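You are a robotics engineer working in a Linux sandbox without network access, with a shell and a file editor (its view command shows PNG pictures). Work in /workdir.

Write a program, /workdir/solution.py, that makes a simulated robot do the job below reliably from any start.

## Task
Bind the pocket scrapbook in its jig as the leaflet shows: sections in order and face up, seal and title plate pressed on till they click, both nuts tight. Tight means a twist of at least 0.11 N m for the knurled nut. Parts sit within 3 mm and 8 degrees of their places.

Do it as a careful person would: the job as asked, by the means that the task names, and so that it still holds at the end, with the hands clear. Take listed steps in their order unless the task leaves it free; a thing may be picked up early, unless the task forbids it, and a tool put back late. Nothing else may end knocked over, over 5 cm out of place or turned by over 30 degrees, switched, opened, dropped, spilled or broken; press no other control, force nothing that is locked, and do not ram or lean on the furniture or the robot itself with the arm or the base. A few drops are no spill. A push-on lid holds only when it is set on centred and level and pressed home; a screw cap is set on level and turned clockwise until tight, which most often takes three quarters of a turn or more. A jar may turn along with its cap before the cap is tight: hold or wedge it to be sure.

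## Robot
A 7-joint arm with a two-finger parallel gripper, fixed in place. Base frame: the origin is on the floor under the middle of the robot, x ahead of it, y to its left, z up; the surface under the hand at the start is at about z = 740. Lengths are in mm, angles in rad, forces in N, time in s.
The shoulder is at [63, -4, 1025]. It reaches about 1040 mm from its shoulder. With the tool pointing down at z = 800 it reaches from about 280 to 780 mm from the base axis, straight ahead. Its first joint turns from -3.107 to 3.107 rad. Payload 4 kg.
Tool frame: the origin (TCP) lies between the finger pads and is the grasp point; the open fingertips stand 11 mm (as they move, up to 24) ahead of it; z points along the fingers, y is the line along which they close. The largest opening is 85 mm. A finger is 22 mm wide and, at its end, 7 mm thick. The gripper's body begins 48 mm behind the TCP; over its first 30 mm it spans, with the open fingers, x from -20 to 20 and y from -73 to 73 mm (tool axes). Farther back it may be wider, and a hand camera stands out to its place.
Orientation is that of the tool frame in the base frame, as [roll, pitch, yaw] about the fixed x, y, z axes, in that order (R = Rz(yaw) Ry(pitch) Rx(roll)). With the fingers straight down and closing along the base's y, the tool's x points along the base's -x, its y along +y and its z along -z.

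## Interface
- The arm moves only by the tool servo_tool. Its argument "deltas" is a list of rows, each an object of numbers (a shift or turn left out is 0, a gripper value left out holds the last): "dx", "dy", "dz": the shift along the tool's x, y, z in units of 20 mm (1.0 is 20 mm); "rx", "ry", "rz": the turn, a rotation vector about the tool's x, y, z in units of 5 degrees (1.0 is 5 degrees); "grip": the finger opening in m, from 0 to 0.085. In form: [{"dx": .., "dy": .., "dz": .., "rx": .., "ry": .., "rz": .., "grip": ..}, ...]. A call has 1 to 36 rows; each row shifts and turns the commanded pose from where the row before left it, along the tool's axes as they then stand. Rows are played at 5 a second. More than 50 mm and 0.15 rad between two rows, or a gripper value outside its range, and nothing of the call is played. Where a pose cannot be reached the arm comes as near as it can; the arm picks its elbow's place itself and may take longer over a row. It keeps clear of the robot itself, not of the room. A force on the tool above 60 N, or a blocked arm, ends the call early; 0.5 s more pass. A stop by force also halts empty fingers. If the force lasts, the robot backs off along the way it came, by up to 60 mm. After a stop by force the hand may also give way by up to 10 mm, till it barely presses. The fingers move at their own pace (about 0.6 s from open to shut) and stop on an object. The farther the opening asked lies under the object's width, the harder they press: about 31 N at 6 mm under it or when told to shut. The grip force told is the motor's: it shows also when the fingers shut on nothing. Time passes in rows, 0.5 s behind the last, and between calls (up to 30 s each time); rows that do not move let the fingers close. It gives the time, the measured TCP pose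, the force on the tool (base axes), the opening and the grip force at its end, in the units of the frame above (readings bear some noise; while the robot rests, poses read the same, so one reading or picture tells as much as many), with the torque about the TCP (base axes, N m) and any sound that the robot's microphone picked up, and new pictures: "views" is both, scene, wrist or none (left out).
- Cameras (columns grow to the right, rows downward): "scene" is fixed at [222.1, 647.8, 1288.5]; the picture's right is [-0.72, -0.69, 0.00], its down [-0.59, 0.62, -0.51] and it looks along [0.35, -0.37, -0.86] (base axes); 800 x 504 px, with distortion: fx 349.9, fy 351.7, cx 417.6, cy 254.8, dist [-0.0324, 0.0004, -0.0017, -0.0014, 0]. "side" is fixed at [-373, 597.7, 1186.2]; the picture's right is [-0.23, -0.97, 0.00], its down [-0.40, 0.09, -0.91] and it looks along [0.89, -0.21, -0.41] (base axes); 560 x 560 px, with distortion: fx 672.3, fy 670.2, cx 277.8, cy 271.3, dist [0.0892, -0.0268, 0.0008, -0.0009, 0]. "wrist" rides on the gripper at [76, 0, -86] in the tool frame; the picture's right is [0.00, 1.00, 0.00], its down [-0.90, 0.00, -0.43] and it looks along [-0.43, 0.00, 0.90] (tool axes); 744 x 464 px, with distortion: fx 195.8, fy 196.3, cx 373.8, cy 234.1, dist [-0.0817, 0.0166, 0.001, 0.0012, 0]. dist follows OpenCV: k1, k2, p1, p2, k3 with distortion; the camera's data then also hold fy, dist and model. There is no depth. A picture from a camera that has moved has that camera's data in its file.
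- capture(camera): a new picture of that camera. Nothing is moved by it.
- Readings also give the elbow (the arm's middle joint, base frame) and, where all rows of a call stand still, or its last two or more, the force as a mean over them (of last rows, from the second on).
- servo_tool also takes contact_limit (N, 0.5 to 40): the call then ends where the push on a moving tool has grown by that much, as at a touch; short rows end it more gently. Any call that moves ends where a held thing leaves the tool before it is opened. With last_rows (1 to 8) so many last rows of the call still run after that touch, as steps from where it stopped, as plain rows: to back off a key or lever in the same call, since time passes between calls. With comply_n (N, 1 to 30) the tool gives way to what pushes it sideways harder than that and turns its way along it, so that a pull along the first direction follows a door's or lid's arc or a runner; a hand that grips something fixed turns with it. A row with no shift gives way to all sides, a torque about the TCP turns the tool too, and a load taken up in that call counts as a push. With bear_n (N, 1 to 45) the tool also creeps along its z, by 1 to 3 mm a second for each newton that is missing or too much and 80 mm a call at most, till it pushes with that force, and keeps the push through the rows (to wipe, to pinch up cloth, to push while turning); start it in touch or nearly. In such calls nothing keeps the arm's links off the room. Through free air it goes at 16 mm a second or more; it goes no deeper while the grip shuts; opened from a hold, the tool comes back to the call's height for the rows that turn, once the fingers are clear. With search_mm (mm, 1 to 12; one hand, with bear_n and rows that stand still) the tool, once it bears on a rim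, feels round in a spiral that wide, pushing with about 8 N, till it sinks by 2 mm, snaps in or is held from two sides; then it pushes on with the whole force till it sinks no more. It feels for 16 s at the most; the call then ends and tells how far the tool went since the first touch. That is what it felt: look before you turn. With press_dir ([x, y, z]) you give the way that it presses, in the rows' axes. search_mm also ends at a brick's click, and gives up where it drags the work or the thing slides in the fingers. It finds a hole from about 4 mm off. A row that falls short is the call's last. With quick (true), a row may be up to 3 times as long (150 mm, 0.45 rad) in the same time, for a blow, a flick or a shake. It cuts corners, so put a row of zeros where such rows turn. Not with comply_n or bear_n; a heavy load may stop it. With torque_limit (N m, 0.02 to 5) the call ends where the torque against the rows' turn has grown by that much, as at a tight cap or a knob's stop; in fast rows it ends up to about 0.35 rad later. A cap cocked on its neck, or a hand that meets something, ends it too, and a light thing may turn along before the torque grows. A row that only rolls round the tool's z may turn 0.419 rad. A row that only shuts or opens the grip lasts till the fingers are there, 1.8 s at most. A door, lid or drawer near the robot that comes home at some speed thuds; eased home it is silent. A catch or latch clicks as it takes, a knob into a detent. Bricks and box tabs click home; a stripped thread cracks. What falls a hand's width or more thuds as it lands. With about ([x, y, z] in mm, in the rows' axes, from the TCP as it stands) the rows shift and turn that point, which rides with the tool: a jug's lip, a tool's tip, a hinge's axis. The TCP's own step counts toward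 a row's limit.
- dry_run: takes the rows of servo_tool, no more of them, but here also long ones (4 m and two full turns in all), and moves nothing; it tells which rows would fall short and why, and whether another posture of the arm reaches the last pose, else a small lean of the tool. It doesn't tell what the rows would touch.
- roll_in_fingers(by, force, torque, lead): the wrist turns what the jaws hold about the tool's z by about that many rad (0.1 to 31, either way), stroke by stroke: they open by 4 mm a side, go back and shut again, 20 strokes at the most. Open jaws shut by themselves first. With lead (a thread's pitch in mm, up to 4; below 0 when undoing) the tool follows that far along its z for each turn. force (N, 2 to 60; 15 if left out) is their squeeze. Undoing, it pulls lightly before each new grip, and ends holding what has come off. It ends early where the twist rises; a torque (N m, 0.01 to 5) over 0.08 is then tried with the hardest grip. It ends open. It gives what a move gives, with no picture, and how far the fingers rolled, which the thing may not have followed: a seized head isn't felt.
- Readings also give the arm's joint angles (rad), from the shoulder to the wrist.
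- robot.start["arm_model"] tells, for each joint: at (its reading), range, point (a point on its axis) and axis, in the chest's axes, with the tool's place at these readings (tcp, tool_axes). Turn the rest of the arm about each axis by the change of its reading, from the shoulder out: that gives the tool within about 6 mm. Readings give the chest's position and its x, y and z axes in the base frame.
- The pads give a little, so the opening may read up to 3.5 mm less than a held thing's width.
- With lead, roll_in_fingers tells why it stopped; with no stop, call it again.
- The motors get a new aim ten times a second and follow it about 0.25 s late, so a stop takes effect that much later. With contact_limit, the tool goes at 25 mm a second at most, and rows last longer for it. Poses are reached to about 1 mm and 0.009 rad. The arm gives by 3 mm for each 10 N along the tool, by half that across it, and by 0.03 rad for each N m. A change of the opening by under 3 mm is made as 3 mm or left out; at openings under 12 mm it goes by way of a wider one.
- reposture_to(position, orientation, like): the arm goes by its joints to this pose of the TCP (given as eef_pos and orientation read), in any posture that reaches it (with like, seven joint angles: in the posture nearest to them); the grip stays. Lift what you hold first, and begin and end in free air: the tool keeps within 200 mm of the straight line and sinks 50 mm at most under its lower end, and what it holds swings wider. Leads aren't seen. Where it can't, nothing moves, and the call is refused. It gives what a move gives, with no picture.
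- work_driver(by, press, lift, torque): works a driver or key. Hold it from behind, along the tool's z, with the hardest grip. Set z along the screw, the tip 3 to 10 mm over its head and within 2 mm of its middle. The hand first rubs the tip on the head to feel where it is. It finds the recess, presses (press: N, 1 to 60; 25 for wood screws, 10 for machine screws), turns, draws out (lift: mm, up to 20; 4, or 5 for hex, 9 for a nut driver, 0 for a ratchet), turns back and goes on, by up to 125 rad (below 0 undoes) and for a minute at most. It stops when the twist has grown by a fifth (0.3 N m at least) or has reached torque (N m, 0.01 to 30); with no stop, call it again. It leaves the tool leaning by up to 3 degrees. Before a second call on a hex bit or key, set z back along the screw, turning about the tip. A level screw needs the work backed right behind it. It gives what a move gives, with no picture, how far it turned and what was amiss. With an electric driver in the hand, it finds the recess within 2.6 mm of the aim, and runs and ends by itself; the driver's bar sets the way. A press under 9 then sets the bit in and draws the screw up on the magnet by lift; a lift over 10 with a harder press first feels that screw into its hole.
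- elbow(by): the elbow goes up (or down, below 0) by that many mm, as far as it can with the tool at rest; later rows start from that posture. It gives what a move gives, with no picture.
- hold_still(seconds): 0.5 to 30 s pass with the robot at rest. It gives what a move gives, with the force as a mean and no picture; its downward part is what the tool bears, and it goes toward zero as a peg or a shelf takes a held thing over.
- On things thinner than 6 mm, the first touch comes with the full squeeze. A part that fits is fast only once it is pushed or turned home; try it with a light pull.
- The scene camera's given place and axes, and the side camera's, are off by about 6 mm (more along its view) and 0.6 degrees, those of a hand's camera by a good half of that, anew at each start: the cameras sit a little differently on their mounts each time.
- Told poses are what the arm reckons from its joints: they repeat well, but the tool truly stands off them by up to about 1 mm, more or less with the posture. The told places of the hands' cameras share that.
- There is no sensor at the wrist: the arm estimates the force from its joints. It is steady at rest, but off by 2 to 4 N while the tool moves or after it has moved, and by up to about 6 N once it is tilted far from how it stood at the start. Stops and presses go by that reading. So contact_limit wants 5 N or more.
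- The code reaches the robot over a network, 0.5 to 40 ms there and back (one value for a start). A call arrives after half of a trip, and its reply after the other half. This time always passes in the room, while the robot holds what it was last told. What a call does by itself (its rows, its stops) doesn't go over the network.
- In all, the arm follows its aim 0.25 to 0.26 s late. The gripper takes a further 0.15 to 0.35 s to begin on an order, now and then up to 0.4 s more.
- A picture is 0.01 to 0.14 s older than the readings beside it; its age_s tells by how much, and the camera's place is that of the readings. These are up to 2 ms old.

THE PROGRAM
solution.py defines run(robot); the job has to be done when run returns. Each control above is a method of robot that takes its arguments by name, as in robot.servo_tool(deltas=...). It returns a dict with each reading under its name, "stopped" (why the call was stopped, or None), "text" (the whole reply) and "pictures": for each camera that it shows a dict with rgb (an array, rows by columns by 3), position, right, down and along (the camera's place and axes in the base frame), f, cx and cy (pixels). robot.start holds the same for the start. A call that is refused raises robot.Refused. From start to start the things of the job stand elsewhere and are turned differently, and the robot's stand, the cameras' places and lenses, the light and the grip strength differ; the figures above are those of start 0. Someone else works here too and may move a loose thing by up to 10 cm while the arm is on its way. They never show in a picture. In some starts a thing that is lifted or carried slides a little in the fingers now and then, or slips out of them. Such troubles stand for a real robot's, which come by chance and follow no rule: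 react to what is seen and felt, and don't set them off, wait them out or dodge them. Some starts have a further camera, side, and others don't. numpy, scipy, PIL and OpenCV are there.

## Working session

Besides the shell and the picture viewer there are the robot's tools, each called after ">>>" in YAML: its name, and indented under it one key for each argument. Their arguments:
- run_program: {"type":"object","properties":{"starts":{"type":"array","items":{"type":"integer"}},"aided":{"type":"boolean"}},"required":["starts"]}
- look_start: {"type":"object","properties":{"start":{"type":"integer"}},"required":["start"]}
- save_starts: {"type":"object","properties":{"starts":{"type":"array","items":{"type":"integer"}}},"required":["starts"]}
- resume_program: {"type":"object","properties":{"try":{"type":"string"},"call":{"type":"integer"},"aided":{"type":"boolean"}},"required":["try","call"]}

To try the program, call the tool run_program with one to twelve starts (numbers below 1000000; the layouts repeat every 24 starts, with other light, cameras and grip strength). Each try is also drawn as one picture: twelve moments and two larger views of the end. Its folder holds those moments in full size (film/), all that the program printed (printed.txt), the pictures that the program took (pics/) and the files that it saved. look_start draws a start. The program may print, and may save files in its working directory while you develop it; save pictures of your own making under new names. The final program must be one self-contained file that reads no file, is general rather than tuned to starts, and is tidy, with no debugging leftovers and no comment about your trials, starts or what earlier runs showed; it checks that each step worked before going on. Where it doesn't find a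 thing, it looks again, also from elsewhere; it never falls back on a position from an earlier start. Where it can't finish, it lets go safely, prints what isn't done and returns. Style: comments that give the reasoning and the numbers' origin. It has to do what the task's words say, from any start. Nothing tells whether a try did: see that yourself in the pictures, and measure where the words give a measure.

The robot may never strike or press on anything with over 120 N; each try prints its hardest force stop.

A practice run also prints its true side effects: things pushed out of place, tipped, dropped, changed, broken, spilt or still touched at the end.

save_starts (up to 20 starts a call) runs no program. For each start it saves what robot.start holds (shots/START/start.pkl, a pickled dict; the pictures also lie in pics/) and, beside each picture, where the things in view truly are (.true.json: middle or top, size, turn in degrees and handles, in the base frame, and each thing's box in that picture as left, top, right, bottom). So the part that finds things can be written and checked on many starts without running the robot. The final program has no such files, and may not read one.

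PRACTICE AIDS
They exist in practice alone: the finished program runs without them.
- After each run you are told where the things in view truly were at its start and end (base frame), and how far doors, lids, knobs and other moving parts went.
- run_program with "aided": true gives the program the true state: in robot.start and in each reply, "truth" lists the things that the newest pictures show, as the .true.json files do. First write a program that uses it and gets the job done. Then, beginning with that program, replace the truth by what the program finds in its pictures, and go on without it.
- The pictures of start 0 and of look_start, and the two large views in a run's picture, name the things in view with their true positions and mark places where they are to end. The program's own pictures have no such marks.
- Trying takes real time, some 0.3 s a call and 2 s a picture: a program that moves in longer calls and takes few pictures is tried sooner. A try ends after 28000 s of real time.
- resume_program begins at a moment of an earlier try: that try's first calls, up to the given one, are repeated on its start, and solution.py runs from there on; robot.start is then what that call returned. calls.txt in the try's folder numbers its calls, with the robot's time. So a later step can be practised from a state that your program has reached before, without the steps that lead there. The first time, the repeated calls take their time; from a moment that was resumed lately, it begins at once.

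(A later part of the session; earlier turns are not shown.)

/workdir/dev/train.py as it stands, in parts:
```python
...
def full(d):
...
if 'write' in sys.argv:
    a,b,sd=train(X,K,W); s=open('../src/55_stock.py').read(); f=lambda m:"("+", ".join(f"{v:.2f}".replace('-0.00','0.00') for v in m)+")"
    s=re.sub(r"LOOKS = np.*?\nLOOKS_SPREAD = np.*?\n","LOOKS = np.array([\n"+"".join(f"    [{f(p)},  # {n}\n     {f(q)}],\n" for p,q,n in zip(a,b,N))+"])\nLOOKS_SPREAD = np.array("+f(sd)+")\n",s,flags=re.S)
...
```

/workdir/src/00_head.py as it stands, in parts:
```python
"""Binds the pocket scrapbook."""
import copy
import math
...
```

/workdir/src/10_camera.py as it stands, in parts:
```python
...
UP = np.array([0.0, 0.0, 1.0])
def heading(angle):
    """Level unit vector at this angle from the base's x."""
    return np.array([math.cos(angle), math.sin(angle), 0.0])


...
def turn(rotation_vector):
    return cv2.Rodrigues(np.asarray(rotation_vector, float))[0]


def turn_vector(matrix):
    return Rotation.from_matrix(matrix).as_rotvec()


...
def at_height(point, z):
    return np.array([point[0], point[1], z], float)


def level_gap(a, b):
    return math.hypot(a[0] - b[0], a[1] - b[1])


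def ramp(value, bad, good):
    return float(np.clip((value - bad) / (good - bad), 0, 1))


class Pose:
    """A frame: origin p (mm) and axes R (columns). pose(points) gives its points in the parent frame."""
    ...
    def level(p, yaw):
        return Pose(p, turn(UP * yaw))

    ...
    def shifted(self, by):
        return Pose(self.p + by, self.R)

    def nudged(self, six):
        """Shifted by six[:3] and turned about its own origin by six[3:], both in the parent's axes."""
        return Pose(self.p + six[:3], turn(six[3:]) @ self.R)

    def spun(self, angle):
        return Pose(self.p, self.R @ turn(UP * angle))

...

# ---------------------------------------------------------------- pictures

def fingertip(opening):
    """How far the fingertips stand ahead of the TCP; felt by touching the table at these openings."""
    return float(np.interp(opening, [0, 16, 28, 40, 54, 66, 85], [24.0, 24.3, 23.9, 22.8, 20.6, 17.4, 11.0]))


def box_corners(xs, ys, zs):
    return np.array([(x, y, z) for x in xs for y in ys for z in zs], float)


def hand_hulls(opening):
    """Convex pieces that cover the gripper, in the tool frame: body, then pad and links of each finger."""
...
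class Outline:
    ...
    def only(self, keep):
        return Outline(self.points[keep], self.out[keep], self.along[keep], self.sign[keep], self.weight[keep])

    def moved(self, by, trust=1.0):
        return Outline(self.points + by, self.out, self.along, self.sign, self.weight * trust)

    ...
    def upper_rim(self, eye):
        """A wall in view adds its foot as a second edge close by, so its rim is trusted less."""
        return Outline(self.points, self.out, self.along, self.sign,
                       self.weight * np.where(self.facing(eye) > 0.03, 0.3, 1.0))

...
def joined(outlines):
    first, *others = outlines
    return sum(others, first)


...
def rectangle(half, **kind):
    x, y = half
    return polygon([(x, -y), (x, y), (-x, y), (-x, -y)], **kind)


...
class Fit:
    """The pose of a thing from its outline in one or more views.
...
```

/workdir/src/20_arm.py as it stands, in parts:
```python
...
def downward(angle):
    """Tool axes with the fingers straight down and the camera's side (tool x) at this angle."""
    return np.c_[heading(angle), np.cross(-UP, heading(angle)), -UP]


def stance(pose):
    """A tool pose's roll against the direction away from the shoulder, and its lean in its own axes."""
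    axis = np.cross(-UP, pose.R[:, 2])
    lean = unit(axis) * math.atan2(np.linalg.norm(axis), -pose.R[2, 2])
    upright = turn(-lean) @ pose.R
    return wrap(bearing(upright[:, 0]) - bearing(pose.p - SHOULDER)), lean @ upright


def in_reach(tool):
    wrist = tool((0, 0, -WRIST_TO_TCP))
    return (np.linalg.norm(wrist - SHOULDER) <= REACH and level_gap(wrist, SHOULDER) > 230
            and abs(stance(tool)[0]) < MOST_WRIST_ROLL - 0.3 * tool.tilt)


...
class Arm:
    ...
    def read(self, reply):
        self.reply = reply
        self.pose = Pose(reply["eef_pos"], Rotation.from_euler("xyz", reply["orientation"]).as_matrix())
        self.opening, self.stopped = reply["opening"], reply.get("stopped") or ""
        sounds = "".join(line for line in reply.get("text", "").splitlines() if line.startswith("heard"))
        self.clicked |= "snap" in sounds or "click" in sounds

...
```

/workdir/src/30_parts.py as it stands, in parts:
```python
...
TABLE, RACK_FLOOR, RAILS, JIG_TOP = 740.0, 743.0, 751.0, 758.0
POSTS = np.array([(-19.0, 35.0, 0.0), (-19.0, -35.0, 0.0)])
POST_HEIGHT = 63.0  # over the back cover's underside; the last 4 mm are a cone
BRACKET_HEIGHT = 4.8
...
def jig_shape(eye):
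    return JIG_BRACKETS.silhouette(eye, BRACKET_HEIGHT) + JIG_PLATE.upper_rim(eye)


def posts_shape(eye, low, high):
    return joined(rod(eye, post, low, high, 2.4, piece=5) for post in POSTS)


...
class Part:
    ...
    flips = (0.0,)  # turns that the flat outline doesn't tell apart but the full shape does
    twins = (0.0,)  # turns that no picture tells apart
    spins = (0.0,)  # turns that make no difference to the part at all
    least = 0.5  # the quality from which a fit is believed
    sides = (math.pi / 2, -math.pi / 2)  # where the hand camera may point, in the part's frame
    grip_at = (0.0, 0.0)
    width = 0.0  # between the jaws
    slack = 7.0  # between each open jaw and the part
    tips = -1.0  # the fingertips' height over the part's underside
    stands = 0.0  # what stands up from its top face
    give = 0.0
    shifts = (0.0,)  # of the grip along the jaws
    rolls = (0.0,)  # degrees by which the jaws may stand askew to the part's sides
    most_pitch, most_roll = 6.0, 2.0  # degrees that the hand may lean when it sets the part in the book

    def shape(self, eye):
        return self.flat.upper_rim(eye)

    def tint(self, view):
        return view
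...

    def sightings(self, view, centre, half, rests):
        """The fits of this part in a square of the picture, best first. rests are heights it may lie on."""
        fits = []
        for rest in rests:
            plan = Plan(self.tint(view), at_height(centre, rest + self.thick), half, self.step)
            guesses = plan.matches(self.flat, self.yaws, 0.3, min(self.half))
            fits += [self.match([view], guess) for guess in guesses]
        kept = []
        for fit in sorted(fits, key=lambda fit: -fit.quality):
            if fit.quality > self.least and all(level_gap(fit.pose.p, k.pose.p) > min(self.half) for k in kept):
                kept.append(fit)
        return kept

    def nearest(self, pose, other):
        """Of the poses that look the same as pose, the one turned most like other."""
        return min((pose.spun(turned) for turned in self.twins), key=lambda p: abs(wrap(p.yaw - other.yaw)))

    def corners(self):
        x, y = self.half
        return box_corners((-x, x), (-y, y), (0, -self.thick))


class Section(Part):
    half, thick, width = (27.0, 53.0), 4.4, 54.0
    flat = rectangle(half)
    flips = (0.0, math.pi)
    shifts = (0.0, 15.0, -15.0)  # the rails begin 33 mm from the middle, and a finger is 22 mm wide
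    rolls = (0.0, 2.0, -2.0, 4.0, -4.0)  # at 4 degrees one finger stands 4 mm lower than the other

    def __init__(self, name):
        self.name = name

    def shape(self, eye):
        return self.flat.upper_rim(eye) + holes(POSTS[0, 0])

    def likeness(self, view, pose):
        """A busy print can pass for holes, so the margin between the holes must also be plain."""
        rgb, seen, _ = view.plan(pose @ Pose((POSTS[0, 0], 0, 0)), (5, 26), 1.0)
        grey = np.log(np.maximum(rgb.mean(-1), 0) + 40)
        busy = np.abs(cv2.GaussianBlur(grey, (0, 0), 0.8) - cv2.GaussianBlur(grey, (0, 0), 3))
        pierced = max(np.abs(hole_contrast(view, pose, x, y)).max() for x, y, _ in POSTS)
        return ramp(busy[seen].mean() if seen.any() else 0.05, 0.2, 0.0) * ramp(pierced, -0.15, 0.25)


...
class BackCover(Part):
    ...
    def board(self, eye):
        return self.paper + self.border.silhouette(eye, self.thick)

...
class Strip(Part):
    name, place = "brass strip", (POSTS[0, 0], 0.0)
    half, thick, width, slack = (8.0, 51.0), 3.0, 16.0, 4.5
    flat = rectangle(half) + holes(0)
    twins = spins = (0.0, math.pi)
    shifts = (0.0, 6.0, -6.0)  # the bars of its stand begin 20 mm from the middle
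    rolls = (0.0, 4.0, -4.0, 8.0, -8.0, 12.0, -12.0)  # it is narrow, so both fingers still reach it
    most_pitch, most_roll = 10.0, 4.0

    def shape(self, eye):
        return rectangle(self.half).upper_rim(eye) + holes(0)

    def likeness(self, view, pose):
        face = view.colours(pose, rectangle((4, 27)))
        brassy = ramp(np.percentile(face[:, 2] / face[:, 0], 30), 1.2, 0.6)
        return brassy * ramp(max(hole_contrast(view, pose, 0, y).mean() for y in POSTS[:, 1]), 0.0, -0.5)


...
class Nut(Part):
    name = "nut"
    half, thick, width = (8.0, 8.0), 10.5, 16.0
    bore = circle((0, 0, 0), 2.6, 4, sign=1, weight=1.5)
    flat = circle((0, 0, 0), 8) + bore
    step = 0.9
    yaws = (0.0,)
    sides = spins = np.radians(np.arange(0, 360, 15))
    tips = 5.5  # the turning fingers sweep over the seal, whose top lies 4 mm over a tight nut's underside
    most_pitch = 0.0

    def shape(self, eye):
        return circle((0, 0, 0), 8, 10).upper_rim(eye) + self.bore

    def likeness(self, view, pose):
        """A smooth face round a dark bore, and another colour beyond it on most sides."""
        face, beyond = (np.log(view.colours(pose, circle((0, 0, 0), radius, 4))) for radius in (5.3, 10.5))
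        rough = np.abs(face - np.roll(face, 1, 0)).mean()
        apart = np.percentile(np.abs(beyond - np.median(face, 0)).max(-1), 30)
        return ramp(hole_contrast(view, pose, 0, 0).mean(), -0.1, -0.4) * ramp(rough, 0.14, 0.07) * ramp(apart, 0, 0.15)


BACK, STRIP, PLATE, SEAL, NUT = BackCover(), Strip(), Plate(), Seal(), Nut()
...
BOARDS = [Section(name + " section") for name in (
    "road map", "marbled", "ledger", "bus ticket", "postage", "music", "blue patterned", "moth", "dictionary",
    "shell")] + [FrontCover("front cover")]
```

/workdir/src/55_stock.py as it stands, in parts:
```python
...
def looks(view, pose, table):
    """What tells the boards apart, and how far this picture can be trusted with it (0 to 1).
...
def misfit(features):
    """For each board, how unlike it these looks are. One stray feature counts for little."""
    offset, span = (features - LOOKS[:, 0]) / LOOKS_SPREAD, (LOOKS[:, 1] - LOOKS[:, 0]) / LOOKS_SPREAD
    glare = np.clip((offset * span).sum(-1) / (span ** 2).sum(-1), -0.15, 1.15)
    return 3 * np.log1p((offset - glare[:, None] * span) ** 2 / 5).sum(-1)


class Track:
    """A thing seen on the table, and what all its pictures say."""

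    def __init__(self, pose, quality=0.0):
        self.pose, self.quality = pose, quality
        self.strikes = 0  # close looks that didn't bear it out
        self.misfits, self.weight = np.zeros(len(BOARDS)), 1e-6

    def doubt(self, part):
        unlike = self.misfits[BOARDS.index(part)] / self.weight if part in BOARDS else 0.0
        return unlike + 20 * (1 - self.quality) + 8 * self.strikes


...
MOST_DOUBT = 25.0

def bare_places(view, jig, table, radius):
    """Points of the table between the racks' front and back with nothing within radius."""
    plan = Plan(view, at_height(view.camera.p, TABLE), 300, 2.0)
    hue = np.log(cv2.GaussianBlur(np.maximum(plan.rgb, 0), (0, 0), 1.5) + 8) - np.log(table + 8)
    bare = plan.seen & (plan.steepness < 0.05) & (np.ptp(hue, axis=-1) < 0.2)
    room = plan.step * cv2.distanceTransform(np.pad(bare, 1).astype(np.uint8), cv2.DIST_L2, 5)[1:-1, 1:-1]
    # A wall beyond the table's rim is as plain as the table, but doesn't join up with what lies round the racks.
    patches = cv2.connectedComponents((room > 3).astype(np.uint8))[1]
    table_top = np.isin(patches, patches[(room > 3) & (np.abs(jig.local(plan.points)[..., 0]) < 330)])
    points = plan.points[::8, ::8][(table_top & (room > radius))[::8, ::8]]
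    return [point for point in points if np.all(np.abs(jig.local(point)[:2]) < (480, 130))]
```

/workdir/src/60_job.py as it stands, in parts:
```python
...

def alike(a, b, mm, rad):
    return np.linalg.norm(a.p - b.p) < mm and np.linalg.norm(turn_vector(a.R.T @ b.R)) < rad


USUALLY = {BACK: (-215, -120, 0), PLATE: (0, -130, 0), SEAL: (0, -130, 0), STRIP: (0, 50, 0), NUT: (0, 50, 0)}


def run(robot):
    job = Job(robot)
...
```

```bash
cd /workdir; cat > src/40_book.py <<'E'


# ---------------------------------------------------------------- the book in its jig

class Book:
    """pose is the middle of the back cover's underside; it has 0.6 mm of play in the jig."""

    def __init__(self, pose):
        self.pose = pose
        self.layers = []  # what lies on the posts, from the back cover up
        self.emblems = []
        self.nuts = []  # the posts that have one

    @property
    def top(self):
        return sum(part.thick for part in self.layers)

    def stand_at(self, pose):
        self.pose = Pose.level(at_height(pose.p, JIG_TOP), pose.yaw)

    def seat(self, part):
        """Where the part goes next."""
        place = POSTS[len(self.nuts), :2] if part is NUT else part.place
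        return self.pose @ Pose((*place, self.top + part.thick))

    def height_at(self, points, margin=0.0):
        """The top of the jig or the book, widened by margin, under each point; 0 beside them."""
        x, y, _ = np.moveaxis(self.pose.local(points), -1, 0)
        wide, long = np.abs(x) - margin, np.abs(y) - margin
        tops = [JIG_TOP * ((wide < 50) & (long < 75)),
                (JIG_TOP + BRACKET_HEIGHT) * ((wide < 37) & (long < 63) & (np.abs(y) + margin > 36))]
        if self.layers:
            boards = sum(part.thick for part in self.layers if part is not STRIP)
            tops.append((JIG_TOP + boards) * ((wide < 28) & (long < 54)))
            tops += [(JIG_TOP + boards + part.thick) * (np.abs(x - part.place[0]) < part.half[0] + margin)
                     * (np.abs(y - part.place[1]) < part.half[1] + margin)
                     for part in self.emblems + [STRIP] * (STRIP in self.layers)]
            tops += [(JIG_TOP + POST_HEIGHT) * (np.hypot(x - px, y - py) < margin + (8 if k < len(self.nuts) else 2.5))
                     for k, (px, py, _) in enumerate(POSTS)]
        return np.max(tops, 0)

    def shape(self, eye):
        """The posts count most; what lies on them, and the jig, may be half a millimetre off."""
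        jig = jig_shape(eye)
        if not self.layers:
            return jig
        middles = jig.points.mean(1)
        sight = (eye - middles) / (eye[2] - middles[:, 2:])
        passing = middles + sight * (np.linspace(6, max(self.top, 6), 8)[:, None, None] - middles[:, 2:])
        hidden = ((np.abs(passing[..., 0]) < 29) & (np.abs(passing[..., 1]) < 55)).any(0)
        outlines = [jig.only(~hidden).moved(0, 0.15), posts_shape(eye, self.top + 1, POST_HEIGHT - 5)]
        for layer in range(len(self.layers) - 1 - (self.layers[-1] is STRIP), len(self.layers)):
            part = self.layers[layer]
            origin = np.array([*part.place, sum(p.thick for p in self.layers[:layer + 1])])
            rim = part.board(eye - origin) if part is BACK else rectangle(part.half).upper_rim(eye - origin)
            outlines.append(rim.moved(origin, 0.4))
        return joined(outlines)

    def fit(self, views, guess):
        return Fit(views, self.shape, guess, (3, 3, 0.7, 0.001, 0.001, 0.05))

    def explains(self, part, pose, eye):
        """Whether what looks like a loose part at this pose, seen from eye, is rather the jig or the book."""
        under = self.height_at(pose.p, -3)
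        if pose.p[2] < min(under, JIG_TOP + self.top) - 2:
            return True
        # One picture tells a thing's direction much better than its distance.
        top = JIG_TOP + (POST_HEIGHT if part is NUT else self.top)
        at = self.pose.local(eye + (pose.p - eye) * (eye[2] - top) / (eye[2] - pose.p[2]))
        if part is NUT:
            return any(level_gap(at, post) < 8 for post in self.nuts)
        return part in BOARDS and level_gap(at, (0, 0)) < 8 and pose.p[2] < top + 2.5
E
git mv 2>/dev/null; rm src/50_book.py; mv src/40_grasp.py src/57_grasp.py; mv src/55_stock.py src/50_stock.py; sed -i 's/55_stock/50_stock/g' dev/train.py
python - <<'E'
s=open('/workdir/src/50_stock.py').read()
a=s.index('class Track:'); b=s.index('def bare_places')
new='''MOST_DOUBT = 25.0  # true sightings stay under 20


class Track:
    """A thing seen on the table, and what all its pictures say."""

    def __init__(self, pose):
        self.pose, self.quality = pose, 0.0
        self.strikes = 0  # close looks and grips that didn't bear it out
        # Until a picture shows its print, it is a poor likeness of every board.
        self.misfits, self.weight = np.full(len(BOARDS), 1.2), 0.1

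    def learn(self, features, weight):
        # The best pictures count far more than the many from afar.
        self.misfits, self.weight = self.misfits + weight ** 2 * misfit(features), self.weight + weight ** 2

    def doubt(self, part):
        doubt = 20 * (1 - self.quality) + 5 * self.strikes
        if part in BOARDS:  # what it is more like some other board counts twice
            doubt += (2 * self.misfits[BOARDS.index(part)] - self.misfits.min()) / self.weight
        return doubt


class Stock:
    """The parts that still lie about. The boards share one list, and are told apart all together."""

    def __init__(self, book, table):
        self.book, self.table = book, table
        self.layout = book.pose  # where the jig stood at first, which tells where the table is free
        self.boards = []
        self.others = {part: [] for part in (BACK, PLATE, SEAL, STRIP, NUT)}
        self.last_seen = {}  # the poses of parts that are no longer where they were
        self.bare = []  # free points of the table
        self.vacated = []  # poses on the rails from which boards were taken

    def tracks(self, part):
        return self.others.get(part, self.boards)

    def note(self, view, part, centre, half, rests):
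        """Searches a picture for parts of this kind, and returns the tracks of those seen."""
        seen = []
        for fit in part.sightings(view, centre, half, rests, self.possible):
            features, weight = looks(view, fit.pose, self.table) if part in BOARDS else (None, 0.0)

            def same(track):
                contrary = weight and weight * (misfit(features)[track.misfits.argmin()] - misfit(features).min())
                return (level_gap(track.pose.p, fit.pose.p) < min(part.half) and track not in seen
                        and (alike(track.pose, fit.pose, 6, 0.1) or contrary < 4))

            track = next(filter(same, self.tracks(part)), None)
            if track is None:
                track = Track(self.last_seen.get(part, self.layout))
                self.tracks(part).append(track)
            track.pose, track.quality = part.nearest(fit.pose, track.pose), max(track.quality, fit.quality)
            if weight:
                track.learn(features, weight * fit.quality)
            seen.append(track)
        return seen

    def possible(self, part, pose, eye):
        """Only the book is high enough to prop a part up far over the racks."""
        propped = self.book.height_at(pose.p, max(part.half)) > 0
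        highest = JIG_TOP + POST_HEIGHT + 15 if propped else RAILS + 25
        return TABLE - 5 < pose.p[2] < highest and not self.book.explains(part, pose, eye)

    def named(self, part):
        """The track of each part of this kind that has one."""
        tracks = self.tracks(part)
        wanted = [board for board in BOARDS if board not in self.book.layers] if part in BOARDS else [part]
        # Each part may also stay without a track, at a doubt that a true sighting doesn't reach.
        doubts = [[track.doubt(p) for track in tracks] + [MOST_DOUBT] * len(wanted) for p in wanted]
        columns = linear_sum_assignment(doubts)[1] if wanted else []
        return {p: tracks[column] for p, column in zip(wanted, columns) if column < len(tracks)}

    def likeliest(self, part):
        return self.named(part).get(part)

    def neighbours(self, part):
        """The other boards that lie about, with their poses."""
        return [(board, track.pose) for board, track in self.named(BOARDS[0]).items() if board is not part]

    def put(self, part, track, pose):
        track.pose = pose
        self.tracks(part).append(track)

    def forget(self, part, track):
        self.tracks(part).remove(track)


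'''
open('/workdir/src/50_stock.py','w').write(s[:a]+new+s[b:])

s=open('/workdir/src/30_parts.py').read()
s=s.replace('''    def sightings(self, view, centre, half, rests):''','''    def sightings(self, view, centre, half, rests, possible):''')
s=s.replace('''        kept = []
        for fit in sorted(fits, key=lambda fit: -fit.quality):
            if fit.quality > self.least and all(level_gap(fit.pose.p, k.pose.p) > min(self.half) for k in kept):
                kept.append(fit)
        return kept
''','''        kept = []
        for fit in sorted(fits, key=lambda fit: -fit.quality):
            # Fits in the same line of sight are one thing at different heights.
            apart = all(level_gap(fit.pose.p, k.pose.p) > min(self.half) for k in kept)
            if fit.quality > self.least and apart and possible(self, fit.pose, view.camera.p):
                kept.append(fit)
        return kept
''').replace("            # Fits in the same line of sight are one thing at different heights.\n","")
s=s.replace('''        return box_corners((-x, x), (-y, y), (0, -self.thick))
''','''        return box_corners((-x, x), (-y, y), (0, -self.thick))

    def underside(self):
        xs, ys = (np.linspace(-reach, reach, math.ceil(reach / 2) + 1) for reach in self.half)
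        return box_corners(xs, ys, (-self.thick,))

    def height_at(self, pose, points):
        """The part's top under each point; 0 beside it."""
        local = pose.local(points)
        return (np.abs(local[:, :2]) < self.half).all(1) * pose(local * (1, 1, 0))[:, 2]
''')
s=s.replace("    give = 0.0\n","")
s=s.replace("    tips = -1.0  # the fingertips' height over the part's underside","    tips = -4.5  # the fingertips' height over the part's underside, where there is room for that")
s=s.replace("shifts = (0.0, 15.0, -15.0)  # the rails begin 33 mm from the middle, and a finger is 22 mm wide","shifts = (0.0, 12.0, -12.0)  # the gripper's links are 40 mm wide, and have to go between the posts")
s=s.replace('''    half, thick, width, slack = (8.0, 51.0), 3.0, 16.0, 4.5
''','''    half, thick, width, slack, tips = (8.0, 51.0), 3.0, 16.0, 4.5, -3.0
''').replace("    shifts = (0.0, 6.0, -6.0)  # the bars of its stand begin 20 mm from the middle\n","")
s=s.replace("    tips = 5.5  # the turning fingers sweep over the seal, whose top lies 4 mm over a tight nut's underside\n","    tips = 1.5\n")
open('/workdir/src/30_parts.py','w').write(s)

s=open('/workdir/src/10_camera.py').read()
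s=s.replace('''

# ---------------------------------------------------------------- pictures
''','''

def alike(a, b, mm, rad):
    return np.linalg.norm(a.p - b.p) < mm and np.linalg.norm(turn_vector(a.R.T @ b.R)) < rad


# ---------------------------------------------------------------- pictures
''')
s=s.replace('''    def nudged(self, six):''','''    def at_height(self, z):
        return Pose(at_height(self.p, z), self.R)

    def nudged(self, six):''')
open('/workdir/src/10_camera.py','w').write(s)
E
cat > src/57_grasp.py <<'E'


# ---------------------------------------------------------------- choosing a grasp

FINGER_HALF = 11.0
PITCHES = (0, 3, -3, 6, -6, *(sign * degrees for degrees in range(10, 51, 5) for sign in (1, -1)))
# What is known to be free, in the jig's frame: the racks end about 330 mm to either side, the table some way
# beyond, and the leaflet leans back from about 170 mm behind the jig.
FREE_SIDE, FREE_BACK = 410.0, 170.0


@functools.cache
def hand_points(opening):
    """Points all over the hand, a few mm apart, in the tool frame: gripper, camera housing and wrist."""
    wrist = np.array([48 * heading(k * math.pi / 4) + z * UP for k in range(8) for z in (-110, -310)])
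    hulls = hand_hulls(opening) + [box_corners((50, 100), (-25, 25), (-75, -130)), wrist]
    points = np.vstack([(hull[:, None] * share + hull * (1 - share)).reshape(-1, 3)
                        for hull in hulls for share in np.linspace(0, 0.5, 5)])
    return points[np.unique(np.round(points / 4), axis=0, return_index=True)[1]]


class Grasp:
    """A way to hold a part that lies at pose. tool is the tool's pose in the part's frame.

    A pitch (about the line on which the jaws close) or a roll leans the hand back toward the robot, for parts
    that an upright hand can't reach.
    """

    def __init__(self, part, pose, side, pitch, roll, shift, slack):
        # Where a part lies aslant on its edge, the jaws close level and at that edge's height.
        slope = 0.0 if part.stands else math.asin(pose.R[2] @ heading(side + math.pi / 2))
        frame = Pose(-abs(math.sin(slope)) * part.width / 2 * pose.R[2], turn(-slope * heading(side)))
        on_rails = pose.tilt < 0.05 and abs(pose.p[2] - part.thick - RAILS) < 2
        room = RAILS - RACK_FLOOR - 1 if on_rails else 0.0
        pitched = downward(side) @ turn((0, math.radians(pitch), 0))
        R = pitched @ turn((math.radians(roll), 0, 0))
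        corner = FINGER_HALF * abs(pitched[2, 0]) + (part.width / 2 + 4) * abs(R[2, 1])
        tips = max(part.tips, corner - room)
        # Leaning fingers meet the part with their lowest corner, so they go on till that is at its middle.
        tip = (np.array([*part.grip_at, tips - part.thick]) + shift * heading(side)
               + FINGER_HALF * at_height(pitched[:, 2], 0))
        self.part, self.side = part, side
        self.tool = frame @ Pose(tip - R[:, 2] * fingertip(part.width), R)
        self.way_out = frame.R @ (UP - 0.5 * at_height(R[:, 2], 0))
        self.width = part.width * math.cos(slope)
        self.opening = min(round(self.width + 2 * slack), 85)
        self.spare = max(corner - tips, 0.0) + 1.5  # by so much the fingers may stop short and still hold
        self.upright = abs(pitch) <= part.most_pitch and abs(roll + math.degrees(slope)) <= part.most_roll + 2 * (not roll)
        self.cost = abs(pitch) + 3 * abs(roll) + 0.15 * abs(shift) + 3 * (part.slack - slack)

    def over(self, pose, height=0.0, back=0.0):
        """The tool's pose on its way in to a part at pose; back draws the camera more nearly over the part."""
        return pose @ self.tool.shifted(height * self.way_out - back * self.upright * heading(self.side))

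    def way_in(self, pose):
        return [self.over(pose, height, back) for height, back in ((75, 35), (50, 17), (30, 0), (15, 0), (0, 0))]

    def spin_for(self, seat):
        """The seat, turned as the part allows, that suits the wrist best; None if the hand can't get there."""
        seats = [seat.spun(spin) for spin in self.part.spins]
        seats = [s for s in seats if self.upright and in_reach(self.over(s)) and in_reach(self.over(s, 50))]
        return min(seats, key=lambda s: abs(stance(self.over(s))[0]), default=None)


def overlap(points, stock, part, margin=0.0):
    """How deep (mm) the lowest of these points is in the book, or in another board than part."""
    points = points[points[:, 2] < JIG_TOP + POST_HEIGHT + 10]
    tops = [stock.book.height_at(points, margin)]
    tops += [board.height_at(pose, points) for board, pose in stock.neighbours(part)
             if len(points) and level_gap(pose.p, points.mean(0)) < 200]
    return (np.max(tops, 0) - points[:, 2]).max(initial=-np.inf)


def crowding(tools, opening, point, stock):
    """How far (mm) the hand stands out of the space known to be free, when it works at this point."""
    points, at = hand_points(opening), stock.layout.local(point)
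    hand = np.vstack([stock.layout.local(tool(points)) for tool in tools])
    height = hand[:, 2] + JIG_TOP - TABLE
    beside = np.abs(hand[:, 0]).max() - max(FREE_SIDE, abs(at[0]) + 25)
    behind = (hand[:, 1] - 0.5 * height).max() - max(FREE_BACK, at[1] + 15)
    low = RAILS + 15 - TABLE - height[np.tile(points[:, 2] < -40, len(tools))].min()  # the body over the racks
    return max(beside, 0) + max(behind, 0) + 10 * max(low, 0)


def choose_grasp(part, pose, stock, failed=()):
    """The easiest grasp on a part at pose, best one that can take it straight to the book; None if there is none.

    Costs are in degrees of pitch. failed holds tool poses that came to nothing, and their like is avoided.
    """
    grasps = [Grasp(part, pose, *choice) for choice in
              itertools.product(part.sides, PITCHES, part.rolls, part.shifts, (part.slack, 3.0))]
    chosen, least = None, 150.0
    for grasp in sorted(grasps, key=lambda grasp: grasp.cost):
        if grasp.cost >= least:
            break
        tool = grasp.over(pose)
        if not (in_reach(tool) and in_reach(grasp.over(pose, 25))):
            continue
        cost = grasp.cost + abs(stance(tool)[0])
        cost += 25 * (grasp.spin_for(stock.book.seat(part)) is None)  # it would have to be set down and taken again
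        cost += sum(15 * ramp(level_gap(tool.p, f.p) / 15 + np.linalg.norm(turn_vector(f.R.T @ tool.R)), 1, 0)
                    for f in failed)
        if cost >= least:
            continue
        way = grasp.way_in(pose)
        cost += crowding(way[::4], grasp.opening, pose.p, stock)
        hand = np.vstack([step(hand_points(grasp.opening)) for step in way])
        # The fingertips may come down on what the part lies on.
        if cost < least and overlap(hand, stock, part, 2.0) < grasp.spare:
            chosen, least = grasp, cost
    return chosen
E
sed -i 's/^import copy$/import copy\nimport functools\nimport itertools/' src/00_head.py
```

```text
(no output)
```

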